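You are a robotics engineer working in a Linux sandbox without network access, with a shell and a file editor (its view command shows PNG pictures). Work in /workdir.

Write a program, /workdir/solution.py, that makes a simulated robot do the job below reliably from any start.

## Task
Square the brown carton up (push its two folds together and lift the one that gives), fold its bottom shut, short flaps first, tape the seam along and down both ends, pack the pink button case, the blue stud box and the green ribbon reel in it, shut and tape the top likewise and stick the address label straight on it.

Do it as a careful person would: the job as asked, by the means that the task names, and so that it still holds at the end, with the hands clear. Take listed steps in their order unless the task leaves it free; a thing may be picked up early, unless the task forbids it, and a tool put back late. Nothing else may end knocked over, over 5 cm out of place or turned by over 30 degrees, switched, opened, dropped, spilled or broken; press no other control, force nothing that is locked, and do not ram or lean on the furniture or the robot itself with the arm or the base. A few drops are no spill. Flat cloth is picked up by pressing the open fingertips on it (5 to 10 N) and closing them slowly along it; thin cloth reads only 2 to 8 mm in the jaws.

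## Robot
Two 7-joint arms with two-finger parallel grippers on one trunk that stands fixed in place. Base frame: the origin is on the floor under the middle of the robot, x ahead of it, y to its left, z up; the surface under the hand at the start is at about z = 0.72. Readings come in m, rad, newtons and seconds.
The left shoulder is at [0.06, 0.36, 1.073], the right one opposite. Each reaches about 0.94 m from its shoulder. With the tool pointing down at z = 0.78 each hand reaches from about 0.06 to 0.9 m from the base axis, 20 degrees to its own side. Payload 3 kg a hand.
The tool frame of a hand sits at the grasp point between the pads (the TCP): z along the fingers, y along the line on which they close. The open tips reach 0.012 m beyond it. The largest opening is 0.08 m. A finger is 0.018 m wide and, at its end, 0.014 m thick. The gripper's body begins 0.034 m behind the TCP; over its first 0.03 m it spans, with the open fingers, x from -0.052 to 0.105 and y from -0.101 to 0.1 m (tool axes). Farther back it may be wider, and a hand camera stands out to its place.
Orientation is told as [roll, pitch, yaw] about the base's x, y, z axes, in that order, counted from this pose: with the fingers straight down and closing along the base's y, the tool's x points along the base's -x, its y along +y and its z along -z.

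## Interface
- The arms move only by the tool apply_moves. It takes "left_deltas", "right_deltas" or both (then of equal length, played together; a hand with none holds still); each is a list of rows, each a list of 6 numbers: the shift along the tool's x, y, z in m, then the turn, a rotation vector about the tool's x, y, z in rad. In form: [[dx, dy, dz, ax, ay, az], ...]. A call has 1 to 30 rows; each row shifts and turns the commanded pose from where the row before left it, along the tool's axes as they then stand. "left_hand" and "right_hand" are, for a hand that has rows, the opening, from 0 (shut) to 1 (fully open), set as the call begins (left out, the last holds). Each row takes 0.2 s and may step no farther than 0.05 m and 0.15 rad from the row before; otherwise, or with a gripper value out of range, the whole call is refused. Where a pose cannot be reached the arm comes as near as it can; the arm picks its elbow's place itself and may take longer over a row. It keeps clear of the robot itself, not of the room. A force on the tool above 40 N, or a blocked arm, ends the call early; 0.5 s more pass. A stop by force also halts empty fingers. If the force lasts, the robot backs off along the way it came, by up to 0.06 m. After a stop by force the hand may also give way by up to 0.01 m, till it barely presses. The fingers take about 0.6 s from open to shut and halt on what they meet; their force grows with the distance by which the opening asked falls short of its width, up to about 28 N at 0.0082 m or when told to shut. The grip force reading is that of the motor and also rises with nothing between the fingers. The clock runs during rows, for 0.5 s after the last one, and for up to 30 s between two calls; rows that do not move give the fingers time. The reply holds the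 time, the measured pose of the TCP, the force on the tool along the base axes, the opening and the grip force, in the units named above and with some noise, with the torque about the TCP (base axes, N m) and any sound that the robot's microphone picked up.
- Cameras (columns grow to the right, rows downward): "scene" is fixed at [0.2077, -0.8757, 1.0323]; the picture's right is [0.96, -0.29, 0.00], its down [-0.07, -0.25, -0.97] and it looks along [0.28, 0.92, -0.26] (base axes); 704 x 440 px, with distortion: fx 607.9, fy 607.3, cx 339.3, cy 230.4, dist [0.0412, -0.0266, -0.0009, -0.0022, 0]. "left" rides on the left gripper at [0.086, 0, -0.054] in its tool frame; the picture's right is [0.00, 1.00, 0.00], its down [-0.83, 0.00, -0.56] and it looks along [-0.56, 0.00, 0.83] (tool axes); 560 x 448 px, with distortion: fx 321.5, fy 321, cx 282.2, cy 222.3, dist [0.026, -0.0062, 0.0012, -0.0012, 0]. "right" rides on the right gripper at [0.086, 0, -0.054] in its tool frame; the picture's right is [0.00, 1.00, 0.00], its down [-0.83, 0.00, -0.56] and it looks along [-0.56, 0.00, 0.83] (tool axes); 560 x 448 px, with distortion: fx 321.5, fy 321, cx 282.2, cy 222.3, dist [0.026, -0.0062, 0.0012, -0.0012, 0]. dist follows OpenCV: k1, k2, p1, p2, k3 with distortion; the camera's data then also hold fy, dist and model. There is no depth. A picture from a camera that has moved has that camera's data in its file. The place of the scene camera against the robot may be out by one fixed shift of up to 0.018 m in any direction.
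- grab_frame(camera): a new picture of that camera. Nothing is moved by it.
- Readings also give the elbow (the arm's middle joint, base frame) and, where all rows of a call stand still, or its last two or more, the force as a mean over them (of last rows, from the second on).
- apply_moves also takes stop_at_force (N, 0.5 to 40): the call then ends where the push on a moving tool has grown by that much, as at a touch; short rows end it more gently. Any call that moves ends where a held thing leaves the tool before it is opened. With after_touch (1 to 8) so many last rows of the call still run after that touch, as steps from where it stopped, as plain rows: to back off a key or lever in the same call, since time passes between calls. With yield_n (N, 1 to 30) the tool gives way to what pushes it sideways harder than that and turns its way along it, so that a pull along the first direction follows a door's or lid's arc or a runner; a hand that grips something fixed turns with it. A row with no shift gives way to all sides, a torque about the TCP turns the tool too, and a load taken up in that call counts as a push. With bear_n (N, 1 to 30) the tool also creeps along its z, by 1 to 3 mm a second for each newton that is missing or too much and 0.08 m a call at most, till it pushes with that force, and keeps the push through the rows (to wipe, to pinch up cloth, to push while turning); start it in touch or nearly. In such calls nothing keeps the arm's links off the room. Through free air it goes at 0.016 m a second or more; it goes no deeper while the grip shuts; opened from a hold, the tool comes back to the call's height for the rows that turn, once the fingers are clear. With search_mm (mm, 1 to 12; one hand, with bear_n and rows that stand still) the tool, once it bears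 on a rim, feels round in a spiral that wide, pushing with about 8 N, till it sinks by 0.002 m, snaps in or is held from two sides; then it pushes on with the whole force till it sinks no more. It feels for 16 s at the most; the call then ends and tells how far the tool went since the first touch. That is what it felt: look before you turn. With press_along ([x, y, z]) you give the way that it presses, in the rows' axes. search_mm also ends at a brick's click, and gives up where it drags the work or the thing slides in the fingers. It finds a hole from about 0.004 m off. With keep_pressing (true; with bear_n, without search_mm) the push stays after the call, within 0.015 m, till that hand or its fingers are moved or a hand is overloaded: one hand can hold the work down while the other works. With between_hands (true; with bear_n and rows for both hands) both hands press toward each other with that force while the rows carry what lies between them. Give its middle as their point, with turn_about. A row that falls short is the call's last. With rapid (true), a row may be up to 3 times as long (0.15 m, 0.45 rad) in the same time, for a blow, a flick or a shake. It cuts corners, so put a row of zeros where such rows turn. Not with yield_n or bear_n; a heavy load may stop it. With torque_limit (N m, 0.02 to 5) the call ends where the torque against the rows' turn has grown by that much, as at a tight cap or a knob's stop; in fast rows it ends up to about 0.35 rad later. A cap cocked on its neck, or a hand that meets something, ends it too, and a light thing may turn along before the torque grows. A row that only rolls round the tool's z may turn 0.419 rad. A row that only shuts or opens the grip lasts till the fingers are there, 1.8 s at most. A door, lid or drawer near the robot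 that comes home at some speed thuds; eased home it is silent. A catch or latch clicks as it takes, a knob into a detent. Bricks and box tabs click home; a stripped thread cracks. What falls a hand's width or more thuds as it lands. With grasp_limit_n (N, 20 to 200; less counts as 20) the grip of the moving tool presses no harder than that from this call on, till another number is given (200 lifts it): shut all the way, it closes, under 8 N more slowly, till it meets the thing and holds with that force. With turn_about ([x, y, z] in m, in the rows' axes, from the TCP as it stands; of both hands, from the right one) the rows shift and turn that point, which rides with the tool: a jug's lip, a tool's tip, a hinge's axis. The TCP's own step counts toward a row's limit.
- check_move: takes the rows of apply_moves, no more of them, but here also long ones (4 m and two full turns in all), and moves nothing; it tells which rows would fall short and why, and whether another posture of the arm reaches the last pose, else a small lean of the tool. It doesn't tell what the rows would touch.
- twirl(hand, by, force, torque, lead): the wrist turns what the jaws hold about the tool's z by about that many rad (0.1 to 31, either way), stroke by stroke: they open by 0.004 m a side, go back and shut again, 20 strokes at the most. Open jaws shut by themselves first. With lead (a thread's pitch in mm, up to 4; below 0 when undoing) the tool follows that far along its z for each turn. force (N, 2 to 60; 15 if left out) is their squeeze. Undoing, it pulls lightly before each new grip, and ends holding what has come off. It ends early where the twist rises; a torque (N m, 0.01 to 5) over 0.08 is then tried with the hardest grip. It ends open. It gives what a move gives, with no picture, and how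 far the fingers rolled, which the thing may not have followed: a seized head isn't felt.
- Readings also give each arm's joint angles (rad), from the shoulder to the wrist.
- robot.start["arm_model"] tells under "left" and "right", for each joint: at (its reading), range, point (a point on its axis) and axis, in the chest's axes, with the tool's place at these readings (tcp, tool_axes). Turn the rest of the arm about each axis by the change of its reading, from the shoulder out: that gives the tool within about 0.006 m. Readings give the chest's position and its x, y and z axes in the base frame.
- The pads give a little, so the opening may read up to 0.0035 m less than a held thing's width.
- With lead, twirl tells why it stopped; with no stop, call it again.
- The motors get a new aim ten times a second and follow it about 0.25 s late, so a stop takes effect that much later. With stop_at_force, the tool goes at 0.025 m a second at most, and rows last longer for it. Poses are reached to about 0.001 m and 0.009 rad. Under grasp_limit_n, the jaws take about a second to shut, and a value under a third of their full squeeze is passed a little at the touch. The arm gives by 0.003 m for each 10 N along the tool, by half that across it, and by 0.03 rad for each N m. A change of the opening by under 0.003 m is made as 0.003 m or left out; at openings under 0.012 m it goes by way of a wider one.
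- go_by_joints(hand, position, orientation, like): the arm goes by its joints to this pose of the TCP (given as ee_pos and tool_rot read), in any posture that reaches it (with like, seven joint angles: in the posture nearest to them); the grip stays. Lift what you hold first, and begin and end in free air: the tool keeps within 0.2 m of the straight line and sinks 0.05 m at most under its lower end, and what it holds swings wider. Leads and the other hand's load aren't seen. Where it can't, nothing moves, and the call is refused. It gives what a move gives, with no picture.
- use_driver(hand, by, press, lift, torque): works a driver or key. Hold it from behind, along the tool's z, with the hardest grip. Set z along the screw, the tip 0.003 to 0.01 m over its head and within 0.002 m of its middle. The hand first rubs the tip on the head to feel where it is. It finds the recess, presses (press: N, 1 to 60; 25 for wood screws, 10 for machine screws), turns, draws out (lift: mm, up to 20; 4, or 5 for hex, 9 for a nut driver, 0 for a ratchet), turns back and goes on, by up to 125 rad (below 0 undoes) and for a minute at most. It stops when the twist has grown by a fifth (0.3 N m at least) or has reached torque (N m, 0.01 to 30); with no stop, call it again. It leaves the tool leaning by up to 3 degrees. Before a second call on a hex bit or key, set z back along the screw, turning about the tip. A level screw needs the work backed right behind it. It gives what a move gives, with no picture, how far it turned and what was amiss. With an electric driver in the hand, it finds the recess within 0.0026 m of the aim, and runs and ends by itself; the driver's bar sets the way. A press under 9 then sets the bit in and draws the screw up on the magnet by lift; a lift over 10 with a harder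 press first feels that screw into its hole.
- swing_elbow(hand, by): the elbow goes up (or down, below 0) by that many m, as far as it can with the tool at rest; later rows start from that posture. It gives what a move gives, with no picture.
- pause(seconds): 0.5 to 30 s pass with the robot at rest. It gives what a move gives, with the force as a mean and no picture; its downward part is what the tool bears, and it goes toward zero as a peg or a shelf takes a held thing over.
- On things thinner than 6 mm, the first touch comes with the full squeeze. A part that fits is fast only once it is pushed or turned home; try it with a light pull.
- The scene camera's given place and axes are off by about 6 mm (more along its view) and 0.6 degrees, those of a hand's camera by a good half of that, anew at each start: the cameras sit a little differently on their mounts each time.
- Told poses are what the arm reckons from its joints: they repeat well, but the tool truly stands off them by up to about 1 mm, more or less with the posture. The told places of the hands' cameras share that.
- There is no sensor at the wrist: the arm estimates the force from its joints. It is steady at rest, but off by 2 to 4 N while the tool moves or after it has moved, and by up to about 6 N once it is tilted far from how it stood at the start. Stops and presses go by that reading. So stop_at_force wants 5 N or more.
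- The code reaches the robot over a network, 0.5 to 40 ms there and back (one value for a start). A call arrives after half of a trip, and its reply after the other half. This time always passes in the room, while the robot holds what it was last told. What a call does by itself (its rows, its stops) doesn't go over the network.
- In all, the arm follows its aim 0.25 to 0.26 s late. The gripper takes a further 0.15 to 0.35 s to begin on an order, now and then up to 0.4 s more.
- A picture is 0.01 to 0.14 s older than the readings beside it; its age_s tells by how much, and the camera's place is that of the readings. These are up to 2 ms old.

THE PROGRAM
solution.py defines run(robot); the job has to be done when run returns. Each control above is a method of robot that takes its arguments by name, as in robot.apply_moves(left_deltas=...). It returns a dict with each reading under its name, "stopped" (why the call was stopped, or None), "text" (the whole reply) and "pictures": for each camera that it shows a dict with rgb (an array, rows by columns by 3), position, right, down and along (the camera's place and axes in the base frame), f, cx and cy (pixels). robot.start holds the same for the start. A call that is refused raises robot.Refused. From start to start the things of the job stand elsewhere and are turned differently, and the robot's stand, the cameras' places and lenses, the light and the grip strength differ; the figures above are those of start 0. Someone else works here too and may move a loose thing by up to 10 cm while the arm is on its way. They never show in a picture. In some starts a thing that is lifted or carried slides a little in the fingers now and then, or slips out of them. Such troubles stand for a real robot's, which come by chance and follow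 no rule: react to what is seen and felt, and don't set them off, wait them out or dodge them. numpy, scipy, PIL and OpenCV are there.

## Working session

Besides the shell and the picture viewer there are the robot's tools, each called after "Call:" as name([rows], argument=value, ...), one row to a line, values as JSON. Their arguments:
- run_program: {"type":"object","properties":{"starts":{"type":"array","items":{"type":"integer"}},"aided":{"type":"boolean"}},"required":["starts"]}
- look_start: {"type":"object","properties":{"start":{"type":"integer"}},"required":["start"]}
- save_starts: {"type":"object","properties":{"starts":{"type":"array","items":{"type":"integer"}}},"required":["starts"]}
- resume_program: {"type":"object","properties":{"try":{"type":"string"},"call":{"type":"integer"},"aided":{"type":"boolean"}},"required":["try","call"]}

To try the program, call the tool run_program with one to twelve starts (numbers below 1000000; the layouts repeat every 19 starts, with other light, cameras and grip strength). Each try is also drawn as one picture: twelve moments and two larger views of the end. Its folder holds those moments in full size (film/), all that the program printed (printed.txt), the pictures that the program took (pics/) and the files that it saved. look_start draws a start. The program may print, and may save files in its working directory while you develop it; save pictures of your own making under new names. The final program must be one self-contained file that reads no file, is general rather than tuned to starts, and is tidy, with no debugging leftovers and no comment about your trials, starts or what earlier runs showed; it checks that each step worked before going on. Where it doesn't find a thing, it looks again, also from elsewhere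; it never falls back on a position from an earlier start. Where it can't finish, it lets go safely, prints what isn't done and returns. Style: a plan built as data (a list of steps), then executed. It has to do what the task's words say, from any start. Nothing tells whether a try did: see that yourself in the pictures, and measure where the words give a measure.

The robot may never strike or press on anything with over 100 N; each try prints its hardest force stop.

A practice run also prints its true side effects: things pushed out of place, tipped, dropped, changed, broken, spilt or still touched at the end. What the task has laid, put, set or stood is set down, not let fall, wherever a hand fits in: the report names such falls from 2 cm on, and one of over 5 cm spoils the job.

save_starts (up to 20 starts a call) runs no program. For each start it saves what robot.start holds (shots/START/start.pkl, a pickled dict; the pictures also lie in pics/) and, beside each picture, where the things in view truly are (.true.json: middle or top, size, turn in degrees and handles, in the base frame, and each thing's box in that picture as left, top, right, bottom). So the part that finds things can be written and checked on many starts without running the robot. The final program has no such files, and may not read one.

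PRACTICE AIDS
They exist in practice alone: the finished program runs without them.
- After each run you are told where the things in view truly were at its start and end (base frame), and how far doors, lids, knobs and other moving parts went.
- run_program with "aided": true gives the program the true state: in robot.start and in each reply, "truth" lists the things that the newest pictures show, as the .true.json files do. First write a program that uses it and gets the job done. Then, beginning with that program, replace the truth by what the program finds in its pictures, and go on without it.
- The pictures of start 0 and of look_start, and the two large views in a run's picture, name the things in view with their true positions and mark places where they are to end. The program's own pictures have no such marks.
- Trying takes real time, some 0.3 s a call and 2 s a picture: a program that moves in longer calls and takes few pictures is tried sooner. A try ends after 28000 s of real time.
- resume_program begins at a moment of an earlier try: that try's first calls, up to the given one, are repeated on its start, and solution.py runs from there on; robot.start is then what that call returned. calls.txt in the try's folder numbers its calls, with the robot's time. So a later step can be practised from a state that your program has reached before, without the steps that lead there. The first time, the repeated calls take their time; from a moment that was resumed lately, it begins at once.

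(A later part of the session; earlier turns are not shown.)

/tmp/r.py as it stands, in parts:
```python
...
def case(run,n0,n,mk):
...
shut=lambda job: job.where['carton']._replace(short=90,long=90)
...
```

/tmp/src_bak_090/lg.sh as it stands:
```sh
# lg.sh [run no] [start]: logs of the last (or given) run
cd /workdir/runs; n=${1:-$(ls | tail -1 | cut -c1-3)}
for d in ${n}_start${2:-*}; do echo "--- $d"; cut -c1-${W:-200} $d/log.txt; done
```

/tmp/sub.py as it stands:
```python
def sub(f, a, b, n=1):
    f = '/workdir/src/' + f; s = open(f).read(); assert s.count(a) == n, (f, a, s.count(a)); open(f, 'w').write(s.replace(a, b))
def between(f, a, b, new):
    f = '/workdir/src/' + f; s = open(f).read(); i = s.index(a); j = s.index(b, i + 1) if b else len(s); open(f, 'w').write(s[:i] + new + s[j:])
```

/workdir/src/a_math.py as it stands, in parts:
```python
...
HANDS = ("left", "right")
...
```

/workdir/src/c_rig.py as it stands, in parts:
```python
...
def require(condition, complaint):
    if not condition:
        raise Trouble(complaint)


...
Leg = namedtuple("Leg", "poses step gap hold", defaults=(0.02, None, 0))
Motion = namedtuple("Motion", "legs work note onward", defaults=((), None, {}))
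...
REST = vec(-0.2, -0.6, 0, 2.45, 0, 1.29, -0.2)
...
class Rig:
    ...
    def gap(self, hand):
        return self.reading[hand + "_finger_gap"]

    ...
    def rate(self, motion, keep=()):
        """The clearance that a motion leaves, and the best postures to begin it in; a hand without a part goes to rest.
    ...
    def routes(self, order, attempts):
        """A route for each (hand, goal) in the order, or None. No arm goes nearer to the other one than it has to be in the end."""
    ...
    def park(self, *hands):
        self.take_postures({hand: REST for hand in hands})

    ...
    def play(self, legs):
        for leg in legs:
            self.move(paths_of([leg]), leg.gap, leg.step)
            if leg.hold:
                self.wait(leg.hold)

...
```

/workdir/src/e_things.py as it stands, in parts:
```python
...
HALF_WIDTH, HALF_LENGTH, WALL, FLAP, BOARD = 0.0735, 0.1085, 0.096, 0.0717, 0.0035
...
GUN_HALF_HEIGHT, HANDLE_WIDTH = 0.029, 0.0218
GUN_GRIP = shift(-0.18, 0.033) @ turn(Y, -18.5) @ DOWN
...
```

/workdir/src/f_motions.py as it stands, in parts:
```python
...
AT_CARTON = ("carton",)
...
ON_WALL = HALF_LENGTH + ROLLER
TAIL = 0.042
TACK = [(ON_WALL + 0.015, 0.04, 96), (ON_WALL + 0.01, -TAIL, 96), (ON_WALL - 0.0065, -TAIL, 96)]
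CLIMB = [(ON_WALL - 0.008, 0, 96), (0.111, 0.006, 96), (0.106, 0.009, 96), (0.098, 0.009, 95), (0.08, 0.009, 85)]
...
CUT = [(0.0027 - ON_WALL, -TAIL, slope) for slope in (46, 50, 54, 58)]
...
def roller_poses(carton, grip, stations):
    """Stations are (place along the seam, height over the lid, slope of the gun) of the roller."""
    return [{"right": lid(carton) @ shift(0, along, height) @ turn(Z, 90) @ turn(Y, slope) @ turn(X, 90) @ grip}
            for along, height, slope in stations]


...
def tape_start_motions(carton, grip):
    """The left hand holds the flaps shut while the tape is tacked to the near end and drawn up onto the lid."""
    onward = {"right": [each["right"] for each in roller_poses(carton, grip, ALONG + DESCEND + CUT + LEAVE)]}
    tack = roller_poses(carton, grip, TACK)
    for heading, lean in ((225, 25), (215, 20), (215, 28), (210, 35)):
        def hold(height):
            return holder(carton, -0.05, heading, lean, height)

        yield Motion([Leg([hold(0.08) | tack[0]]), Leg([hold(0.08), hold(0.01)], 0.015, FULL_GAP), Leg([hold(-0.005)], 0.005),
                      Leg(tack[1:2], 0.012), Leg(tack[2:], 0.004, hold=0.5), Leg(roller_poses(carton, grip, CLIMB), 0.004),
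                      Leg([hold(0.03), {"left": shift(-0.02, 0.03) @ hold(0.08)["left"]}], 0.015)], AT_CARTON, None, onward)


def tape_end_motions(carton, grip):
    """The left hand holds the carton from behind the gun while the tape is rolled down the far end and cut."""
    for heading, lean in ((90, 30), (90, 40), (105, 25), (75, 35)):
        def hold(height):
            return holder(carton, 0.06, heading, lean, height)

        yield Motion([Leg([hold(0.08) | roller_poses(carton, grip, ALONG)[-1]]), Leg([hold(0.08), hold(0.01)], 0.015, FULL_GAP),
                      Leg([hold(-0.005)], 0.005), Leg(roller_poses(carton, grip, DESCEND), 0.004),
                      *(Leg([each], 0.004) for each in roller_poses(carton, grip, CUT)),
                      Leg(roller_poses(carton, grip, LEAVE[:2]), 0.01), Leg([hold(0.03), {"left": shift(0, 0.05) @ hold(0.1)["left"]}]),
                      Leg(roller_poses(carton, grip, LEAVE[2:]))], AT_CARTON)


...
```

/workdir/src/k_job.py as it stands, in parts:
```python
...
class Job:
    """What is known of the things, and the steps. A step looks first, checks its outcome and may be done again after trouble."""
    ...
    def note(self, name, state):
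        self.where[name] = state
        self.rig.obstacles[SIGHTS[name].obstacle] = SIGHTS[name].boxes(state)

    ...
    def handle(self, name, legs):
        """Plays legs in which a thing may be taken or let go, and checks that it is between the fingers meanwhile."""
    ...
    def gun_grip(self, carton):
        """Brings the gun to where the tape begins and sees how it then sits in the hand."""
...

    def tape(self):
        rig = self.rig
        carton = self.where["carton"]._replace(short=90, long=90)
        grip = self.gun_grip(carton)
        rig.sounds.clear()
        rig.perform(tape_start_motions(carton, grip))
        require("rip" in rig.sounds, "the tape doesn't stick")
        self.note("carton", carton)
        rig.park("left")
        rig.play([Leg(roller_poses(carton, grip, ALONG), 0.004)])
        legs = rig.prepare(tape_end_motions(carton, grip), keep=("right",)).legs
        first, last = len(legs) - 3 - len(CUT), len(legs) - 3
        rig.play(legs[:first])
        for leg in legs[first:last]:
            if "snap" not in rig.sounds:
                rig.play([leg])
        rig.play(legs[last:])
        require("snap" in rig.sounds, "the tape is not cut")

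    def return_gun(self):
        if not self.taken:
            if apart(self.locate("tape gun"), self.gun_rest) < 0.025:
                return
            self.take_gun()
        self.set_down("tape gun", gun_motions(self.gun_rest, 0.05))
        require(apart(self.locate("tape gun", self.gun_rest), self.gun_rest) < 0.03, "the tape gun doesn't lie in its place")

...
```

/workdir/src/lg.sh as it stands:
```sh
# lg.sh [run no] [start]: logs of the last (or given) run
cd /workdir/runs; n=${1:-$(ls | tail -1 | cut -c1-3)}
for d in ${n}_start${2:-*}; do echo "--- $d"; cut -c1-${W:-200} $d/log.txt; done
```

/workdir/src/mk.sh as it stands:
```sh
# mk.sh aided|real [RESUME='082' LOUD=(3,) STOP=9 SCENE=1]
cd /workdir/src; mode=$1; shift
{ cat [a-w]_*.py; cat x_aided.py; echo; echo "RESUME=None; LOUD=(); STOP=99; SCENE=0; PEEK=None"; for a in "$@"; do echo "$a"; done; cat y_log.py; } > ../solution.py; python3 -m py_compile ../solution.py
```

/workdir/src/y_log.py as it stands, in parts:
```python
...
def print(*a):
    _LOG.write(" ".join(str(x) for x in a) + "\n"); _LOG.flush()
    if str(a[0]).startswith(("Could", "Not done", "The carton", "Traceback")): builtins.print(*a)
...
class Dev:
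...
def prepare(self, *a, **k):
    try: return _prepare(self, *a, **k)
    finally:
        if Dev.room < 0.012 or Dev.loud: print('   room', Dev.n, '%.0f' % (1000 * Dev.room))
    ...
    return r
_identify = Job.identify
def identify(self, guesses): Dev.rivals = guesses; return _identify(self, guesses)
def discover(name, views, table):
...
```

```bash
cd /workdir; W=170 bash src/lg.sh
```

```text
--- 096_start19
resumed 183 8
   find 192 held s0.54/0.10 off 0 -0 -0.1   
free 204 roller -0.1 130.8 -41.7 F 0.8 1.3 -2.6 T 0.00 -0.86 0.39 gap 0.0221 0 []
123.5 -12.0 96.0 205 roller 0.4 124.3 -11.7 F 0.4 0.1 -4.7 T 0.08 -0.53 0.33 gap 0.0221 0 []
111.5 -12.0 96.0 206 roller 0.5 117.0 -12.5 F 0.3 5.4 -3.9 T 0.80 -0.37 0.30 gap 0.0221 1 ['rip']
80.0 9.0 85.0 207 roller -0.3 79.6 10.7 F 1.3 1.8 4.2 T -0.07 -0.54 0.33 gap 0.0221 2 ['rip']
-90.0 8.0 38.0 215 roller 1.7 -89.0 10.4 F 0.8 1.6 -0.5 T 0.61 -0.63 0.14 gap 0.0221 10 ['rip']
held 220 roller 1.7 -89.7 10.2 F 1.9 1.2 -1.2 T 0.57 -0.45 0.27 gap 0.0221 0 []
-120.5 -6.0 35.0 221 roller 0.4 -121.0 -6.0 F 1.3 -0.9 -4.6 T -0.03 -0.53 0.39 gap 0.0221 0 []
-121.5 -42.0 35.0 222 roller 1.7 -121.8 -41.5 F 1.4 -0.1 -5.1 T 0.03 -0.51 0.31 gap 0.0221 0 []
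-122.5 -42.0 35.0 223 roller 1.3 -123.4 -42.1 F 1.0 1.2 -3.2 T -0.08 -0.71 0.46 gap 0.0221 0 []
-117.5 -42.0 35.0 224 roller 0.8 -120.5 -43.1 F 1.6 -3.1 -5.4 T -0.17 -0.28 0.31 gap 0.0221 0 []
wait 225 roller 0.9 -120.4 -42.9 F 1.5 -3.3 -5.2 T -0.15 -0.27 0.31 gap 0.0221 0 []
-122.5 -42.0 35.0 226 roller 0.7 -123.2 -41.7 F 2.0 1.5 -5.4 T -0.10 -0.46 0.36 gap 0.0221 0 []
-114.5 -42.0 35.0 227 roller 0.4 -118.0 -43.5 F 1.7 -3.2 -6.4 T -0.38 -0.24 0.23 gap 0.0224 1 ['rip']
-117.8 -42.0 35.0 228 roller 0.7 -118.6 -41.6 F 2.3 -0.2 -4.1 T -0.12 -0.40 0.21 gap 0.0224 0 []
-117.8 -42.0 46.0 229 roller 0.7 -118.5 -41.5 F 0.7 -0.9 -5.3 T 0.05 -0.48 0.20 gap 0.0224 0 []
   heard 230 ['snap']
-117.8 -42.0 50.0 230 roller 1.0 -119.4 -41.7 F 0.9 -2.2 -4.5 T -0.19 -0.48 0.07 gap 0.0224 1 ['snap']
   find 246 tape s0.47/0.30 off 1 -0 -0.2   
   find 252 carton s0.28/1.00 off -3 0 0.6 87 84 90 89 88  
   tape 258 1.00 0.75 1.00
== end @258 t=505 (232s) cpu 9 {'go_by_joints': 92, 'apply_moves': 120, 'grab_frame': 7, 'pause': 5}
```

```bash
cd /workdir; cat > /tmp/ed.py <<'E'
exec(open('/tmp/sub.py').read())
between('f_motions.py', 'TACK = [', 'CUT = [', '''TACK = [(ON_WALL + 0.015, 0.04, 96), (ON_WALL + 0.01, -TAIL, 96), (ON_WALL + 0.003, -TAIL, 96)]
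CLIMB = [(ON_WALL - 0.003, -0.02, 96), (ON_WALL - 0.007, 0, 96), (0.111, 0.006, 96), (0.106, 0.009, 96), (0.098, 0.009, 95), (0.08, 0.009, 85)]
ALONG = [(0.06, 0.009, 65), (0.03, 0.008, 50), (-0.09, 0.008, 38)]
DESCEND = [(-HALF_LENGTH, 0.009, 35), (-0.116, 0.007, 35), (-ON_WALL, 0.001, 35), (-ON_WALL, -0.006, 35), (-0.002 - ON_WALL, -TAIL, 35)]
''')
sub('f_motions.py', "Leg(tack[1:2], 0.012), Leg(tack[2:], 0.004, hold=0.5), Leg(roller_poses(carton, grip, CLIMB), 0.004),", "Leg(tack[1:], 0.012), Leg(roller_poses(carton, grip, CLIMB), 0.004),")
sub('f_motions.py', "def tape_end_motions(carton, grip):", '''def tab_motions(carton, grip, station, depth):
    """Short pushes of the roller on an end wall. A weak grip gives, so the later ones are deeper and less across the handle."""
    along, height, slope = station
    end = np.sign(along)
    for factor, swing in ((1, 0), (1.5, 0), (1.3, 10), (1.2, 20)):
        way = [(along, height, slope + end * part * swing) for part in (0, 0.5, 1)]
        push = (end * (ON_WALL - factor * depth), *way[-1][1:])
        yield Motion([Leg(roller_poses(carton, grip, stations), 0.004) for stations in (way, [push], way[::-1])], AT_CARTON)


def tape_end_motions(carton, grip):''')
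between('k_job.py', "    def tape(self):", "    def return_gun(self):", '''    def stick_tab(self, pushes):
        """Pushes the roller on an end wall till the tape is heard to take."""
        rig = self.rig
        rig.sounds.clear()
        for push in pushes:
            if "rip" not in rig.sounds and rig.rate(push, HANDS)[0] > -0.005:
                rig.play(push.legs)

    def tape(self):
        rig = self.rig
        carton = self.where["carton"]._replace(short=90, long=90)
        grip = self.gun_grip(carton)
        legs = rig.prepare(tape_start_motions(carton, grip)).legs
        rig.play(legs[:-2])
        self.stick_tab(tab_motions(carton, grip, TACK[-1], 0.009))
        require("rip" in rig.sounds, "the tape doesn't stick")
        rig.play(legs[-2:])
        self.note("carton", carton)
        rig.park("left")
        rig.play([Leg(roller_poses(carton, grip, ALONG), 0.004)])
        legs = rig.prepare(tape_end_motions(carton, grip), keep=("right",)).legs
        first, last = len(legs) - 3 - len(CUT), len(legs) - 3
        rig.play(legs[:first])
        self.stick_tab(tab_motions(carton, grip, DESCEND[-1], 0.0065))
        for leg in legs[first:last]:
            if "snap" not in rig.sounds:
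                rig.play([leg])
        rig.play(legs[last:])
        require("snap" in rig.sounds, "the tape is not cut")

''')
sub('y_log.py', "_identify = Job.identify\n", '''_stick_tab = Job.stick_tab
def stick_tab(self, pushes):
    n = Dev.n; _stick_tab(self, pushes)
    if Dev.n - n != 3 or 'rip' not in self.rig.sounds: print('   TAB', Dev.n, (Dev.n - n) // 3, self.rig.sounds, self.rig.reading['right_gripper_force'])
Job.stick_tab = stick_tab
_identify = Job.identify
''')
E
python3 /tmp/ed.py; bash src/mk.sh real "RESUME='094_start41'" STOP=11 "LOUD=(8,)"; cat /tmp/r.py; sed -n 20,60p runs/094_start43/log.txt | cut -c1-170
```

```text
exec(open('/workdir/src/off.py').read())
def case(run,n0,n,mk):
    job=job_at(run,n0); rig=job.rig; D=data(run); rig.reading=dict(D['reps'][n]); rig.aim={h:rig.measured(h) for h in HANDS}
    room,goals,m=rig.choose(mk(job))
    print(run,'room',room,explain(rig,m))
    for h in HANDS: print('  ',h,'now',fm(rig.joints(h),2),'goal',fm(goals[h],2), 'tool',fm(tool_pose(h,goals[h])[:3,3]))
    B={h:rig.balls(h,goals[h]) for h in HANDS}; N={h:rig.balls(h) for h in HANDS}
    print('   goal-goal',ball_gap(B['left'],B['right'][0]),'l goal-r now',ball_gap(B['left'],N['right'][0]),'r goal-l now',ball_gap(B['right'],N['left'][0]))
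    for h in HANDS: print('   ',h,'clear at goal',box_gap(B[h][:,BASE_BALLS:],rig.boxes()),own_gap(B[h]))
    return job,goals
shut=lambda job: job.where['carton']._replace(short=90,long=90)
case('092_start22',182,190,lambda job: tape_start_motions(shut(job),GUN_GRIP))
case('092_start26',197,205,lambda job: tape_start_motions(shut(job),GUN_GRIP))
case('092_start25',195,203,lambda job: tape_start_motions(shut(job),GUN_GRIP))
case('092_start24',176,176,lambda job: close_motions(job.where['carton']))
   find 123 flat s0.17/0.28 off 1 98 -0.8   ERR 1 134 -0.3
== 4 @123 t=265 (554s) stand it bottom up
   find 145 carton s0.28/1.18 off 0 -1 -0.0 0 0 2 2 90  
== 5 @145 t=310 (636s) fold the short bottom flaps in
   find 163 carton s0.31/1.42 off 0 0 0.2 0 1 96 97 90  
== 6 @163 t=362 (720s) fold the long bottom flaps down
   confirm 174 carton s0.41/0.39 off -0 1 3.0 1 2 96 97 90  ERR -0 0 3.1
   find 186 carton s0.31/1.38 off 2 1 -0.5 53 52 97 97 89  
== 7 @186 t=420 (813s) take the tape gun
   find 191 tape s0.46/0.29 off -1 -1 -0.7   
== 8 @200 t=450 (860s) tape the bottom
   gun truth [0.458, -0.08, 1.064] -107.0 90 fit 0.458 -0.080 1.065
   find 207 held s0.53/0.09 off -0 -1 -0.0   
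Could not tape the bottom: the arms find no way to their places
   REFUSED 212 go_by_joints: it found no way there; nothing moved right 0.94 0.22 -1.60 2.11 1.23 1.09 -2.45
== 7 @221 t=525 (1046s) take the tape gun
   (230 red tape gun 0.458 -0.080 1.064 -107.0 -> 0.455 -0.580 0.749 10.0 t0)
   find 231 carton s0.31/1.38 off -0 -0 -0.1 53 52 97 98 89  
   find 236 tape s0.46/0.29 off 0 -2 -0.3   
== 8 @244 t=568 (1106s) tape the bottom
   gun truth [0.458, -0.081, 1.064] -106.0 90 fit 0.458 -0.081 1.065
   find 252 held s0.53/0.10 off -0 -2 -0.3   
Could not tape the bottom: the arms find no way to their places
== 7 @266 t=641 (1276s) take the tape gun
   (273 red tape gun 0.458 -0.081 1.064 -106.0 -> 0.455 -0.581 0.749 9.0 t0)
   find 274 carton s0.31/1.38 off -0 0 0.1 53 52 97 98 89  
   find 279 tape s0.46/0.29 off -1 -3 -0.6   
== 8 @287 t=681 (1331s) tape the bottom
   gun truth [0.458, -0.08, 1.065] -103.0 90 fit 0.457 -0.080 1.066
   find 294 held s0.53/0.10 off -1 -2 -0.4   
Could not tape the bottom: the arms find no way to their places
== 7 @308 t=748 (1508s) take the tape gun
   (315 red tape gun 0.458 -0.080 1.065 -103.0 -> 0.455 -0.583 0.749 8.0 t0)
   find 316 carton s0.31/1.34 off 0 -0 0.0 53 52 97 98 89  
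   find 321 tape s0.46/0.29 off -1 -3 -0.7   
== 8 @329 t=787 (1557s) tape the bottom
   gun truth [0.458, -0.08, 1.064] -103.0 90 fit 0.458 -0.080 1.064
   find 337 held s0.53/0.10 off -0 -0 0.1   
Could not tape the bottom: the arms find no way to their places
Not done: tape the bottom; put the tape gun back; check the bottom tape; set the carton straight; lay it on its side; stand it upright; spread the long top flaps; pack th
== end @352 t=861 (1778s) cpu 402 {'go_by_joints': 594, 'apply_moves': 532, 'grab_frame': 67, 'pause': 71}
```

Call:
resume_program(try="094_start41", call=181)

```text
start 41: the program ran to its end; ended at 491 s after 61 calls; force stops 3, the hardest at 50 N; side effects: tape gun is still touched; picture: runs/097_start41/film.png
truly, at the start (base frame, m): brown carton middle [0.4, -0.169, 0.722], turned -107.0 degrees; pink button case middle [0.341, 0.03, 0.735], turned -7.0 degrees; brown carton inside top [0.36, -0.157, 0.793], turned -107.0 degrees; blue stud box middle [0.443, 0.041, 0.736], turned -101.0 degrees; green ribbon reel middle [0.598, -0.111, 0.734], turned -60.0 degrees; address label middle [0.62, 0.042, 0.795], turned -71.0 degrees; leaflet middle [0.743, -0.26, 0.853], turned -90.0 degrees; brown carton back top flap middle [0.439, -0.328, 0.731], turned to 0.0 degrees (shut 90.0, open 0.0); brown carton right top flap middle [0.425, -0.36, 0.724], turned to -0.0 degrees (shut 90.0, open 0.0); brown carton front top flap middle [0.48, -0.194, 0.722], turned to 0.0 degrees (shut 90.0, open 0.0); label feeder middle [0.644, 0.05, 0.757], turned -71.0 degrees; red tape gun middle [0.456, -0.52, 0.749], turned 8.0 degrees; brown carton left top flap middle [0.487, -0.159, 0.728], turned to 0.0 degrees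 (shut 90.0, open 0.0); brown carton back wall middle [0.359, -0.303, 0.731], turned to 178.0 degrees (shut 90.0, open 0.0); brown carton right wall middle [0.348, -0.337, 0.724], turned to 2.0 degrees (shut 90.0, open 0.0); brown carton left wall middle [0.41, -0.136, 0.728], turned to 2.0 degrees (shut 90.0, open 0.0)
truly, at the end (base frame, m): brown carton middle [0.25, -0.471, 0.839], turned -100.0 degrees; blue stud box middle [0.443, 0.041, 0.736], turned -101.0 degrees; green ribbon reel middle [0.568, -0.037, 0.734], turned -60.0 degrees; address label middle [0.62, 0.042, 0.795], turned -71.0 degrees; red tape gun middle [0.461, -0.522, 0.904], turned 8.0 degrees; brown carton back bottom flap middle [0.356, -0.491, 0.887], turned to 90.7 degrees (shut 90.0, open 0.0); brown carton back wall middle [0.391, -0.497, 0.839], turned to 90.9 degrees (shut 90.0, open 0.0); brown carton right bottom flap middle [0.309, -0.554, 0.878], turned to 97.9 degrees (shut 90.0, open 0.0); brown carton right wall middle [0.303, -0.589, 0.839], turned to 89.1 degrees (shut 90.0, open 0.0); brown carton front bottom flap middle [0.285, -0.477, 0.887], turned to 90.3 degrees (shut 90.0, open 0.0); brown carton left bottom flap middle [0.332, -0.413, 0.88], turned to 95.1 degrees (shut 90.0, open 0.0); brown carton left wall middle [0.338, -0.378, 0.839], turned to 89.1 degrees (shut 90.0, open 0.0); rubber pad middle [0.412, -0.672, 0.724], turned -90.0 degrees; blue thread cone middle [0.502, -0.71, 0.774], turned -90.0 degrees; red thread cone middle [0.582, -0.668, 0.774], turned -90.0 degrees; rubber pad middle [0.417, -0.76, 0.724], turned -90.0 degrees
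truly, parts that move: brown carton back top flap turns from 90 (shut) to 0 (open) degrees: 0 at the start, -8.4 to 1.7 on the way, -1.1 at the end; brown carton right top flap turns from 90 (shut) to 0 (open) degrees: -0 at the start, -0 to -0 on the way, -0 at the end; brown carton front top flap turns from 90 (shut) to 0 (open) degrees: 0 at the start, -0.3 to 1.5 on the way, 1 at the end; brown carton left top flap turns from 90 (shut) to 0 (open) degrees: 0 at the start, 0 to 0 on the way, -0 at the end; brown carton back wall turns from 90 (shut) to 0 (open) degrees: 178 at the start, 46.2 to 178 on the way, 90.9 at the end; brown carton right wall turns from 90 (shut) to 0 (open) degrees: 2 at the start, 2 to 133.8 on the way, 89.1 at the end; brown carton left wall turns from 90 (shut) to 0 (open) degrees: 2 at the start, 2 to 133.8 on the way, 89.1 at the end; brown carton back bottom flap turns from 90 (shut) to 0 (open) degrees: 0 at the start, 0 to 90.8 on the way, 90.7 at the end
Could not tape the bottom: stopped in row 9 (right hand): the force on the tool passed its limit at 40 N (the readings are from after the stop); the commanded pose is now the measured one
Could not let go: stopped in row 5 (right hand): the force on the tool passed its limit at 43 N (the readings are from after the stop); the commanded pose is now the measured one
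```

```bash
cd /workdir; W=170 bash src/lg.sh
```

```text
--- 097_start41
resumed 181 8
== 8 @181 t=362 (0s) tape the bottom
   room 188 70
   [189] l p=0.512 0.141 1.232 e=0.1 -0.2 0.5 F=0.9 -0.9 -0.1 g=0.08
   [189] r p=0.457 -0.053 1.105 e=-0.2 0.7 0.4 F=2.5 -0.9 -3.2 g=0.022
   find 190 held s0.54/0.10 off -2 0 0.2   
   room 197 35
   [198] l p=0.396 -0.280 0.983 e=-0.3 0.1 0.1 F=1.6 2.8 1.1 g=0.08
   [198] r p=0.457 -0.053 1.103 e=-0.0 -0.0 0.2 F=2.7 -1.1 -2.5 g=0.022
   [199] l p=0.397 -0.281 0.916 e=0.2 -0.5 2.9 F=0.6 2.6 7.4 g=0.0798
   [200] l p=0.397 -0.281 0.903 e=0.4 -0.8 4.9 F=0.1 2.8 9.8 g=0.0793
   [201] r p=0.454 -0.065 1.021 e=-0.5 -0.1 -0.1 F=4.0 0.7 -3.3 g=0.022
   [202] r p=0.454 -0.065 1.021 e=-0.4 -0.1 -0.1 F=4.0 0.7 -3.2 g=0.022
   [203] r p=0.451 -0.075 1.022 e=0.2 1.4 1.2 F=3.9 3.6 -3.1 g=0.022
   [204] r p=0.454 -0.065 1.021 e=-0.4 0.3 0.3 F=2.0 -1.0 -2.5 g=0.022
   [205] r p=0.454 -0.065 1.021 e=-0.4 0.3 0.3 F=2.0 -1.1 -2.5 g=0.022
   [206] r p=0.449 -0.080 1.021 e=-0.5 1.3 0.5 F=4.7 2.5 -3.3 g=0.0225
   [207] r p=0.454 -0.065 1.021 e=-0.3 0.0 0.6 F=3.1 -0.9 -2.5 g=0.022
   TAB 207 2 ['rip'] 20.6
   [209] r p=0.433 -0.139 1.080 e=-0.3 1.2 1.4 F=3.8 5.0 -0.4 g=0.0248
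   [210] l p=0.376 -0.250 0.983 e=-0.3 0.4 -0.1 F=1.2 2.6 -1.8 g=0.08
   [220] r p=0.349 -0.435 1.033 e=-0.6 0.8 0.8 F=3.8 1.5 -1.3 g=0.022
   room 222 59
   [223] l p=0.422 -0.178 0.984 e=0.2 -0.5 0.4 F=1.8 0.6 -2.3 g=0.08
   [223] r p=0.348 -0.435 1.034 e=-0.8 0.7 0.9 F=3.4 0.4 -2.4 g=0.022
   [224] l p=0.422 -0.178 0.914 e=0.4 -0.9 0.2 F=0.0 0.1 1.1 g=0.08
   [225] l p=0.423 -0.178 0.899 e=0.6 -0.6 0.7 F=0.5 0.8 1.4 g=0.08
   heard 226 ['snap']
   [226] r p=0.337 -0.473 0.977 e=-1.4 0.3 1.3 F=2.9 1.1 2.1 g=0.022
   [227] r p=0.338 -0.474 0.977 e=-1.0 0.1 1.3 F=2.9 1.5 1.4 g=0.022
   [228] r p=0.340 -0.465 0.977 e=-1.1 0.2 0.5 F=1.5 -1.1 -1.8 g=0.022
   [229] r p=0.338 -0.474 0.976 e=-1.0 -0.1 0.3 F=2.6 1.0 -1.6 g=0.022
   [230] r p=0.338 -0.474 0.976 e=-1.0 -0.1 0.3 F=2.6 1.1 -1.7 g=0.022
   [231] r p=0.340 -0.463 0.977 e=-1.4 -0.2 0.7 F=2.1 0.7 -2.7 g=0.022
   [232] r p=0.338 -0.474 0.977 e=-1.0 0.1 0.8 F=1.5 1.1 -3.0 g=0.022
   STOP 233 stopped in row 8 (right hand): the force on the tool passed its limit at 50 N (the readings are from after the stop); the commanded pose is now the measured o
   STOP 234 stopped in row 9 (right hand): the force on the tool passed its limit at 40 N (the readings are from after the stop); the commanded pose is now the measured o
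Could not tape the bottom: stopped in row 9 (right hand): the force on the tool passed its limit at 40 N (the readings are from after the stop); the commanded pose is now
   [235] l p=0.422 -0.177 0.899 e=0.0 0.1 0.1 F=-1.9 0.3 0.3 g=0.08
   [236] l p=0.426 -0.163 1.004 e=0.1 -0.1 -0.3 F=0.9 1.4 -1.0 g=0.08
   [236] r p=0.336 -0.483 1.071 e=-0.7 0.2 -0.4 F=1.9 0.6 -3.2 g=0.022
   room 241 38
   STOP 242 stopped in row 5 (right hand): the force on the tool passed its limit at 43 N (the readings are from after the stop); the commanded pose is now the measured o
Could not let go: stopped in row 5 (right hand): the force on the tool passed its limit at 43 N (the readings are from after the stop); the commanded pose is now the meas
== 27 @242 t=491 (251s) take the hands away
== end @242 t=491 (251s) cpu 8 {'go_by_joints': 109, 'apply_moves': 133, 'grab_frame': 2}
```

View /workdir/runs/097_start41/film.png

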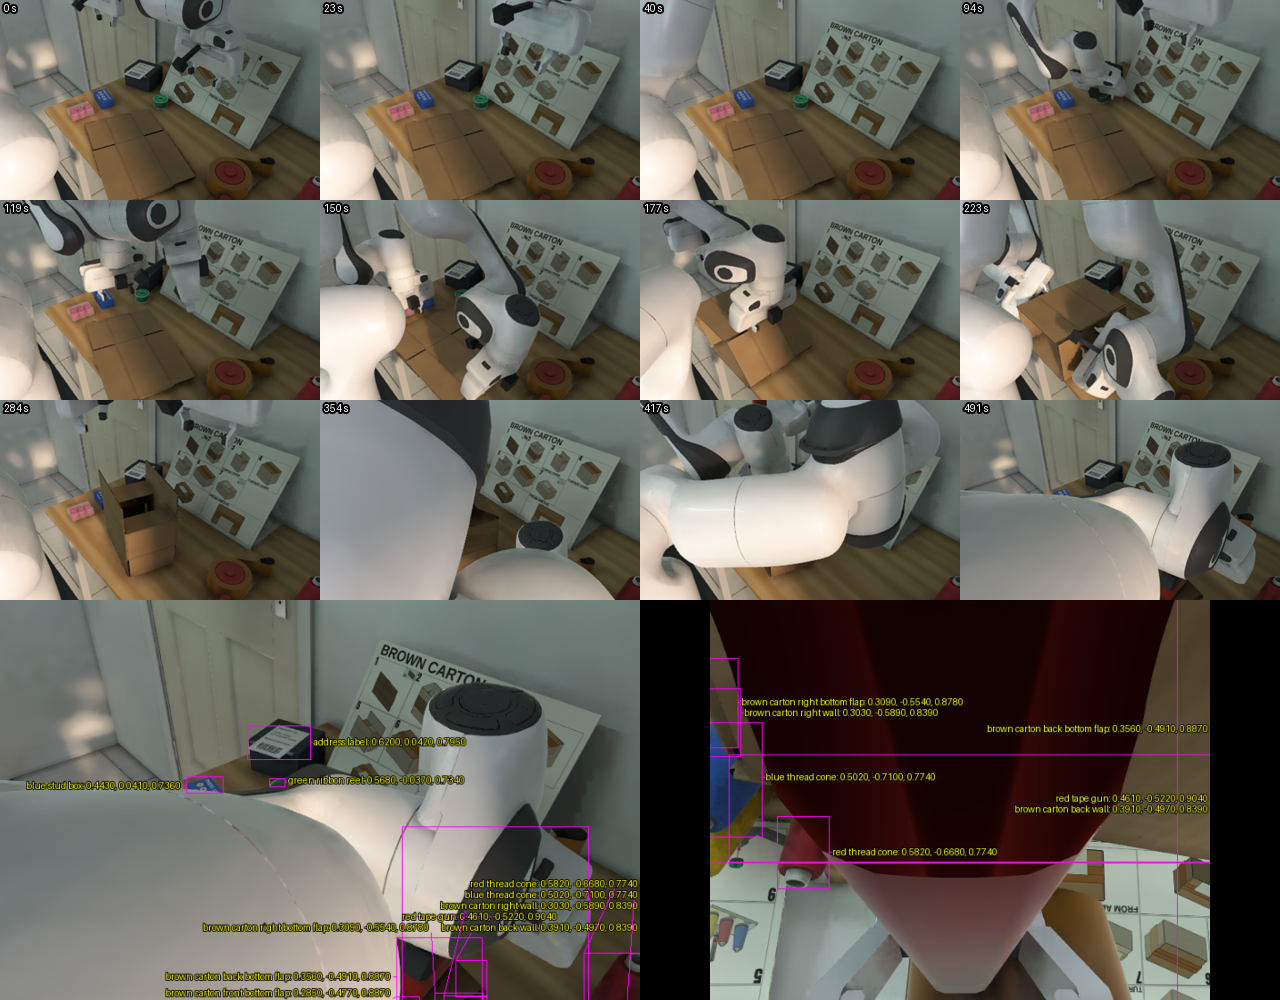

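```bash
cd /workdir; ls runs/097_start41/film; sed -n 195,215p runs/097_start41/calls.txt | cut -c1-150; grep -n "CLIMB" runs/0{89,90,91}*/solution.py src/old/* 2>/dev/null | grep "CLIMB = " | cut -c1-220 | head
```

```text
00_0s.png
01_23s.png
02_40s.png
03_94s.png
04_119s.png
05_150s.png
06_177s.png
07_223s.png
08_284s.png
09_354s.png
10_417s.png
11_491s.png
195 392.0 s go_by_joints
196 394.0 s go_by_joints
197 396.1 s go_by_joints
198 397.2 s apply_moves
199 398.9 s apply_moves
200 400.1 s apply_moves
201 402.2 s apply_moves
202 403.3 s apply_moves
203 404.4 s apply_moves
204 406.0 s apply_moves
205 407.1 s apply_moves
206 408.6 s apply_moves
207 410.6 s apply_moves
208 417.1 s apply_moves
209 418.0 s apply_moves
210 420.2 s apply_moves
211 422.8 s go_by_joints
212 424.6 s go_by_joints
213 426.4 s go_by_joints
214 428.2 s go_by_joints
215 430.2 s go_by_joints
runs/089_start12/solution.py:938:CLIMB = [(ON_WALL - 0.0065, 0.008, 96), (0.11, 0.013, 96), (0.1, 0.012, 95), (0.08, 0.011, 85)]
runs/090_start19/solution.py:1241:CLIMB = [(ON_WALL - 0.0065, 0.008, 96), (0.11, 0.013, 96), (0.1, 0.012, 95), (0.08, 0.011, 85)]
runs/090_start21/solution.py:1241:CLIMB = [(ON_WALL - 0.0065, 0.008, 96), (0.11, 0.013, 96), (0.1, 0.012, 95), (0.08, 0.011, 85)]
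runs/090_start30/solution.py:1241:CLIMB = [(ON_WALL - 0.0065, 0.008, 96), (0.11, 0.013, 96), (0.1, 0.012, 95), (0.08, 0.011, 85)]
runs/090_start34/solution.py:1241:CLIMB = [(ON_WALL - 0.0065, 0.008, 96), (0.11, 0.013, 96), (0.1, 0.012, 95), (0.08, 0.011, 85)]
runs/091_start16/solution.py:1245:CLIMB = [(ON_WALL - 0.008, 0, 96), (0.111, 0.006, 96), (0.106, 0.009, 96), (0.098, 0.009, 95), (0.08, 0.009, 85)]
```

```bash
cd /workdir; for d in runs/08[89]_* runs/090_* runs/091_*; do echo "--- $d"; grep -n -A7 "^== \(8\|21\) " $d/log.txt | grep -v "gun truth\|find\|== \(9\|22\)" | cut -c1-150 | head -24; grep "   tape " $d/log.txt; done 2>/dev/null | head -150
```

```text
--- runs/088_start16
--- runs/089_start12
--- runs/090_start19
--- runs/090_start21
--- runs/090_start30
--- runs/090_start34
--- runs/091_start16
5:== 8 @154 t=269 (28s) tape the bottom
6-   room 160 51
7-   [161] l p=0.515 0.216 1.231 e=0.3 0.1 -0.2 F=0.5 -0.1 1.8 g=0.0802
8-   [161] r p=0.456 0.023 1.105 e=-0.2 0.2 0.3 F=0.3 -1.3 -3.1 g=0.022
11-   room 169 37
12-   [170] l p=0.390 -0.202 0.984 e=-0.1 0.3 0.1 F=0.9 -1.2 1.1 g=0.0802
   tape 220 1.00 1.00 1.00
```

```bash
cd /workdir; for d in runs/088_* runs/089_* runs/090_* ; do echo "--- $d"; tail -22 $d/log.txt | cut -c1-150; done 2>/dev/null | head -120; sed -n 12,40p runs/091_start16/log.txt | cut -c1-120
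```

```text
--- runs/088_start16
--- runs/089_start12
12 -2.3 12.8 -0.8 | -0.4 -13.1 -4.3 [0.472, -0.17, 0.732] [88.5, 88.5, 91.5]
12 -1.1 -1.1 1.9 | -1.6 2.4 -1.8 [0.471, -0.169, 0.722] [88.6, 88.6, 91.4]
12 -0.9 -0.2 0.0 | -0.6 1.4 -5.9 [0.471, -0.169, 0.722] [88.6, 88.6, 91.4]
   see 139 squared carton off -1 3 0.0  [91.4, 88.6, 88.6]
16 -1.0 -2.2 1.1 | 0.3 1.2 -0.8 [0.471, -0.169, 0.722] [88.6, 88.6, 91.4]
16 -1.7 12.5 4.8 | 0.9 -13.7 -0.7 [0.472, -0.168, 0.722] [89.3, 89.2, 90.8]
16 -4.0 10.9 0.5 | 0.0 -12.0 -4.4 [0.472, -0.167, 0.733] [88.6, 88.6, 91.4]
16 -3.1 -3.8 2.5 | -0.1 2.1 -2.0 [0.471, -0.166, 0.722] [88.7, 88.7, 91.3]
16 -0.9 -1.9 0.3 | -0.3 1.5 -3.7 [0.471, -0.166, 0.722] [88.7, 88.7, 91.3]
   see 159 squared carton off 0 3 0.0  [91.3, 88.7, 88.7]
19 -1.4 0.4 4.6 | -1.0 0.7 -1.0 [0.471, -0.166, 0.722] [88.7, 88.7, 91.3]
19 -2.8 10.5 5.4 | -3.3 -13.0 -1.4 [0.472, -0.164, 0.722] [89.2, 89.2, 90.9]
19 -1.7 8.7 0.1 | -1.0 -10.8 -2.3 [0.471, -0.164, 0.732] [88.6, 88.6, 91.4]
19 -0.9 -3.6 3.2 | -1.7 2.1 -1.0 [0.471, -0.164, 0.722] [88.9, 88.9, 91.1]
19 -1.1 -1.5 2.2 | 0.1 -1.0 -2.5 [0.471, -0.164, 0.722] [88.9, 88.9, 91.1]
   see 181 squared carton off 0 2 0.0  [91.1, 88.9, 88.9]
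30 -0.7 0.1 1.5 | -0.9 -0.3 -0.6 [0.471, -0.164, 0.722] [88.9, 88.9, 91.1]
30 -2.1 9.8 2.5 | 1.7 -11.2 -1.7 [0.471, -0.162, 0.722] [89.2, 89.2, 90.8]
30 -2.3 8.5 1.6 | 0.7 -9.8 -2.9 [0.471, -0.162, 0.722] [89.2, 89.2, 90.8]
30 -1.1 -2.7 1.7 | -0.7 1.9 -1.5 [0.472, -0.162, 0.722] [89.0, 89.0, 91.0]
30 -1.7 2.0 1.1 | -0.7 -0.4 -2.2 [0.472, -0.162, 0.722] [89.0, 89.0, 91.0]
== end @198 t=299 (200s) cpu 3 {'go_by_joints': 83, 'apply_moves': 74, 'grab_frame': 41}
--- runs/090_start19
== 0 @0 t=0 (0s) look the table over
   (33 leaflet 0.743 -0.210 0.853 -90.0 -> 0.743 -0.880 0.853 -90.0 t0)
   places 0.375 -0.097 3 | 0.400 -0.182 -16 | 0.440 -0.182 0 clutter ['0.53 -0.83 0.02 0.03', '0.51 -0.65 0.02 0.01', '0.54 -0.91 0.02 0.03', '0.58 -0
== 1 @36 t=40 (130s) move the goods out of the way
== end @36 t=40 (130s) cpu 44 {'go_by_joints': 29, 'apply_moves': 11, 'grab_frame': 10}
--- runs/090_start21
== 0 @0 t=0 (0s) look the table over
   (34 leaflet 0.730 -0.221 0.853 -90.0 -> 0.743 -0.880 0.853 -90.0 t0)
Could not look the table over: there is no room on the table to work in
== 0 @37 t=43 (141s) look the table over
   (50 leaflet 0.743 -0.880 0.853 -90.0 -> 0.730 -0.221 0.853 -90.0 t0)
   (70 leaflet 0.730 -0.221 0.853 -90.0 -> 0.743 -0.880 0.853 -90.0 t0)
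Could not look the table over: there is no room on the table to work in
== 0 @73 t=113 (272s) look the table over
   (88 leaflet 0.743 -0.880 0.853 -90.0 -> 0.730 -0.221 0.853 -90.0 t0)
   (108 leaflet 0.730 -0.221 0.853 -90.0 -> 0.743 -0.880 0.853 -90.0 t0)
Could not look the table over: there is no room on the table to work in
== 0 @111 t=190 (405s) look the table over
   (124 leaflet 0.743 -0.880 0.853 -90.0 -> 0.730 -0.221 0.853 -90.0 t0)
   STOP 136 stopped (right hand): the force on the tool passed its limit at 42 N (the readings are from after the stop); the commanded pose is now the
Could not look the table over: stopped (right hand): the force on the tool passed its limit at 42 N (the readings are from after the stop); the comman
Not done: look the table over; move the goods out of the way; slide the flat carton to where there is room; square the carton up; stand it bottom up; 
== end @139 t=258 (457s) cpu 172 {'go_by_joints': 184, 'apply_moves': 37, 'grab_frame': 35}
--- runs/090_start30
== 0 @0 t=0 (0s) look the table over
   (33 leaflet 0.843 -0.210 0.853 -90.0 -> 0.843 -0.880 0.853 -90.0 t0)
   places 0.470 -0.086 3 | 0.470 -0.171 -22 | 0.510 -0.171 0 clutter ['0.61 -0.65 0.02 0.02', '0.62 -0.91 0.01 0.01', '0.62 -0.88 0.01 0.01', '0.68 -0
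== 1 @36 t=41 (103s) move the goods out of the way
== end @36 t=41 (103s) cpu 30 {'go_by_joints': 28, 'apply_moves': 10, 'grab_frame': 10}
--- runs/090_start34
== 0 @0 t=0 (0s) look the table over
   places 0.375 -0.172 3 | 0.400 -0.257 -16 | 0.440 -0.257 0 clutter ['0.42 -0.79 0.01 0.01', '0.54 -0.92 0.07 0.05', '0.50 -0.75 0.02 0.02', '0.59 -0
== 1 @37 t=42 (135s) move the goods out of the way
== end @37 t=42 (135s) cpu 50 {'go_by_joints': 32, 'apply_moves': 10, 'grab_frame': 9}
   [170] l p=0.390 -0.202 0.984 e=-0.1 0.3 0.1 F=0.9 -1.2 1.1 g=0.0802
   [170] r p=0.457 0.022 1.103 e=0.0 -0.3 -0.2 F=1.3 -2.4 -4.5 g=0.022
   [171] l p=0.390 -0.203 0.916 e=0.3 -0.1 2.3 F=1.0 -0.9 6.8 g=0.0798
   [172] l p=0.390 -0.203 0.903 e=0.5 -0.7 4.9 F=0.1 -0.7 9.8 g=0.0794
   [173] r p=0.455 0.018 1.021 e=-0.8 0.2 0.1 F=2.8 -2.7 -1.3 g=0.022
   [174] r p=0.452 0.003 1.022 e=0.6 1.2 0.9 F=3.7 2.7 -4.2 g=0.022
   [177] r p=0.431 -0.063 1.081 e=-0.2 0.1 2.0 F=3.4 -1.9 4.7 g=0.022
   [178] l p=0.370 -0.172 0.984 e=0.2 0.6 0.3 F=0.2 -1.5 0.0 g=0.0802
   [184] r p=0.341 -0.358 1.034 e=-0.6 0.3 1.7 F=0.7 -1.3 3.8 g=0.022
   room 186 59
   [187] l p=0.418 -0.100 0.984 e=-0.0 0.4 -0.1 F=0.1 0.9 0.0 g=0.0802
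   [187] r p=0.341 -0.357 1.034 e=-0.6 0.4 1.8 F=0.9 -2.3 2.9 g=0.022
   [188] l p=0.418 -0.101 0.913 e=-0.4 -0.3 -0.3 F=0.5 1.7 1.1 g=0.0802
   [189] l p=0.419 -0.100 0.903 e=0.9 0.6 4.8 F=0.4 2.5 14.4 g=0.0798
   [190] r p=0.330 -0.393 0.977 e=-1.7 -1.5 1.1 F=1.6 -6.0 -0.1 g=0.022
   [191] r p=0.338 -0.366 0.999 e=-1.6 -1.2 1.1 F=3.1 -8.1 -4.4 g=0.022
   heard 192 ['snap']
   [192] r p=0.341 -0.356 1.006 e=-1.7 -1.4 0.7 F=1.9 -9.0 -2.7 g=0.022
   [193] r p=0.344 -0.346 1.076 e=-1.4 -0.1 0.8 F=2.2 -3.7 -3.7 g=0.022
   [194] l p=0.419 -0.050 1.004 e=0.5 0.3 -0.1 F=1.4 -0.9 0.3 g=0.0802
   [195] r p=0.376 -0.244 1.161 e=-0.4 -0.2 0.8 F=2.6 -5.3 -2.8 g=0.022
== 9 @195 t=361 (207s) put the tape gun back
   (209 red tape gun 0.460 0.036 1.065 -102.0 -> 0.464 -0.451 0.749 2.0 t0)
   find 209 tape s0.48/0.30 off 1 -2 -0.6   
== 10 @209 t=386 (250s) check the bottom tape
   find 215 carton s0.20/0.58 off -3 -1 1.5 82 85 90 90 88  
   tape 220 1.00 1.00 1.00
== 11 @220 t=400 (267s) set the carton straight
== end @220 t=400 (267s) cpu 8 {'go_by_joints': 103, 'apply_moves': 144, 'grab_frame': 8, 'pause': 5}
```

```bash
cd /workdir; cat > /tmp/ed.py <<'E'
exec(open('/tmp/sub.py').read())
between('f_motions.py', 'CLIMB = [', 'ALONG = [', '''CLIMB = [(ON_WALL + 0.003, 0.01, 96), (ON_WALL - 0.004, 0.019, 96), (0.098, 0.019, 95), (0.098, 0.009, 95), (0.08, 0.009, 85)]
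''')
sub('f_motions.py', "Leg(tack[1:], 0.012), Leg(roller_poses(carton, grip, CLIMB), 0.004),", "Leg(tack[1:], 0.012), Leg(climb[:-1], 0.006), Leg(climb[-1:], 0.004),")
sub('f_motions.py', "    tack = roller_poses(carton, grip, TACK)\n", "    tack, climb = roller_poses(carton, grip, TACK), roller_poses(carton, grip, CLIMB)\n")
sub('f_motions.py', "Leg(roller_poses(carton, grip, stations), 0.004) for stations in (way", "Leg(roller_poses(carton, grip, stations), 0.004 * factor) for stations in (way")
sub('k_job.py', '''        rig.play(legs[:-2])
        self.stick_tab(tab_motions(carton, grip, TACK[-1], 0.009))
        require("rip" in rig.sounds, "the tape doesn't stick")
        rig.play(legs[-2:])
''', '''        rig.play(legs[:-3])
        self.stick_tab(tab_motions(carton, grip, TACK[-1], 0.01))
        rig.play(legs[-3:-1])
        require(rig.sounds.count("rip") > 1 and rig.gap("right") < HANDLE_WIDTH + 0.0018, "the tape doesn't stick")
        rig.play(legs[-1:])
''')
E
python3 /tmp/ed.py; bash src/mk.sh real "RESUME='094_start41'" STOP=11 "LOUD=(8,)"
cat > /tmp/r2.py <<'E'
exec(open('/tmp/r.py').read().split("case('092_start22'")[0])
job,goals=case('094_start43',200,207,lambda job: tape_start_motions(shut(job),GUN_GRIP))
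rig=job.rig
for attempts in (0,40,400):
  for order in ([('left',goals['left']),('right',goals['right'])],[('right',goals['right']),('left',goals['left'])],[('left',REST),('right',goals['right']),('left',goals['left'])],[('right',REST),('left',goals['left']),('right',goals['right'])]):
    t=time.time(); r=rig.routes(order,attempts); print(attempts,[h+('R' if g is REST else '') for h,g in order], r and [len(w) for _,w in r], '%.1f'%(time.time()-t))
E
timeout 500 python3 /tmp/r2.py
```

```text
094_start43 room 0.018755931 18 arms @0%; 46 r:own @98%
   left now 0.83 -0.20 -0.52 1.99 0.72 1.36 -1.71 goal 0.91 0.80 0.44 1.18 -0.69 1.29 1.79 tool 0.392 -0.319 0.983
   right now 0.71 0.44 -0.49 1.62 0.76 2.29 0.62 goal 0.71 0.44 -0.48 1.62 0.76 2.29 0.62 tool 0.455 -0.093 1.104
   goal-goal [0.0238] l goal-r now [0.0234] r goal-l now [0.1289]
    left clear at goal [0.0393] [0.1302]
    right clear at goal [0.012] [0.07]
0 ['left', 'right'] None 0.0
0 ['right', 'left'] None 0.0
0 ['leftR', 'right', 'left'] None 0.0
0 ['rightR', 'left', 'right'] None 0.0
40 ['left', 'right'] None 0.0
40 ['right', 'left'] None 2.2
40 ['leftR', 'right', 'left'] None 1.5
40 ['rightR', 'left', 'right'] None 0.1
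400 ['left', 'right'] None 0.0
400 ['right', 'left'] None 19.0
400 ['leftR', 'right', 'left'] None 16.1
400 ['rightR', 'left', 'right'] None 0.4
```

Call:
resume_program(try="094_start41", call=181)

```text
start 41: the program ran to its end; ended at 533 s after 85 calls; force stops 0; side effects: none; picture: runs/098_start41/film.png
truly, at the start (base frame, m): brown carton middle [0.4, -0.169, 0.722], turned -107.0 degrees; pink button case middle [0.341, 0.03, 0.735], turned -7.0 degrees; brown carton inside top [0.36, -0.157, 0.793], turned -107.0 degrees; blue stud box middle [0.443, 0.041, 0.736], turned -101.0 degrees; green ribbon reel middle [0.598, -0.111, 0.734], turned -60.0 degrees; address label middle [0.62, 0.042, 0.795], turned -71.0 degrees; leaflet middle [0.743, -0.26, 0.853], turned -90.0 degrees; brown carton back top flap middle [0.439, -0.328, 0.731], turned to 0.0 degrees (shut 90.0, open 0.0); brown carton right top flap middle [0.425, -0.36, 0.724], turned to -0.0 degrees (shut 90.0, open 0.0); brown carton front top flap middle [0.48, -0.194, 0.722], turned to 0.0 degrees (shut 90.0, open 0.0); label feeder middle [0.644, 0.05, 0.757], turned -71.0 degrees; red tape gun middle [0.456, -0.52, 0.749], turned 8.0 degrees; brown carton left top flap middle [0.487, -0.159, 0.728], turned to 0.0 degrees (shut 90.0, open 0.0); brown carton back wall middle [0.359, -0.303, 0.731], turned to 178.0 degrees (shut 90.0, open 0.0); brown carton right wall middle [0.348, -0.337, 0.724], turned to 2.0 degrees (shut 90.0, open 0.0); brown carton left wall middle [0.41, -0.136, 0.728], turned to 2.0 degrees (shut 90.0, open 0.0)
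truly, at the end (base frame, m): brown carton middle [0.335, -0.213, 0.839], turned -106.0 degrees; pink button case middle [0.341, 0.03, 0.735], turned -7.0 degrees; brown carton inside top [0.404, -0.232, 0.881], turned -106.0 degrees; blue stud box middle [0.443, 0.041, 0.736], turned -101.0 degrees; green ribbon reel middle [0.568, -0.037, 0.734], turned -60.0 degrees; address label middle [0.62, 0.042, 0.795], turned -71.0 degrees; brown carton left bottom flap middle [0.422, -0.165, 0.88], turned to 95.1 degrees (shut 90.0, open 0.0); brown carton right bottom flap middle [0.385, -0.302, 0.879], turned to 97.6 degrees (shut 90.0, open 0.0); brown carton front bottom flap middle [0.369, -0.222, 0.887], turned to 90.6 degrees (shut 90.0, open 0.0); brown carton right wall middle [0.375, -0.336, 0.839], turned to 88.9 degrees (shut 90.0, open 0.0); brown carton left wall middle [0.432, -0.131, 0.839], turned to 88.9 degrees (shut 90.0, open 0.0); brown carton back bottom flap middle [0.438, -0.244, 0.887], turned to 90.5 degrees (shut 90.0, open 0.0); brown carton back wall middle [0.472, -0.254, 0.839], turned to 91.1 degrees (shut 90.0, open 0.0); brown carton right top flap middle [0.375, -0.336, 0.759], turned to -0.0 degrees (shut 90.0, open 0.0); brown carton left top flap middle [0.432, -0.131, 0.759], turned to -0.0 degrees (shut 90.0, open 0.0); brown carton front top flap middle [0.335, -0.213, 0.755], turned to 1.3 degrees (shut 90.0, open 0.0)
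truly, parts that move: brown carton back top flap turns from 90 (shut) to 0 (open) degrees: 0 at the start, 0 to 0.9 on the way, 0.9 at the end; brown carton right top flap turns from 90 (shut) to 0 (open) degrees: -0 at the start, -0 to -0 on the way, -0 at the end; brown carton front top flap turns from 90 (shut) to 0 (open) degrees: 0 at the start, 0 to 1.3 on the way, 1.3 at the end; brown carton left top flap turns from 90 (shut) to 0 (open) degrees: 0 at the start, 0 to 0 on the way, -0 at the end; brown carton back wall turns from 90 (shut) to 0 (open) degrees: 178 at the start, 91 to 178 on the way, 91.1 at the end; brown carton right wall turns from 90 (shut) to 0 (open) degrees: 2 at the start, 2 to 88.9 on the way, 88.9 at the end; brown carton left wall turns from 90 (shut) to 0 (open) degrees: 2 at the start, 2 to 89 on the way, 88.9 at the end; door lever turns from 0 (shut) to 40 (open) degrees: -0 at the start, -0 to -0 on the way, -0 at the end
Could not check the bottom tape: the tape doesn't run along the seam and down both ends
```

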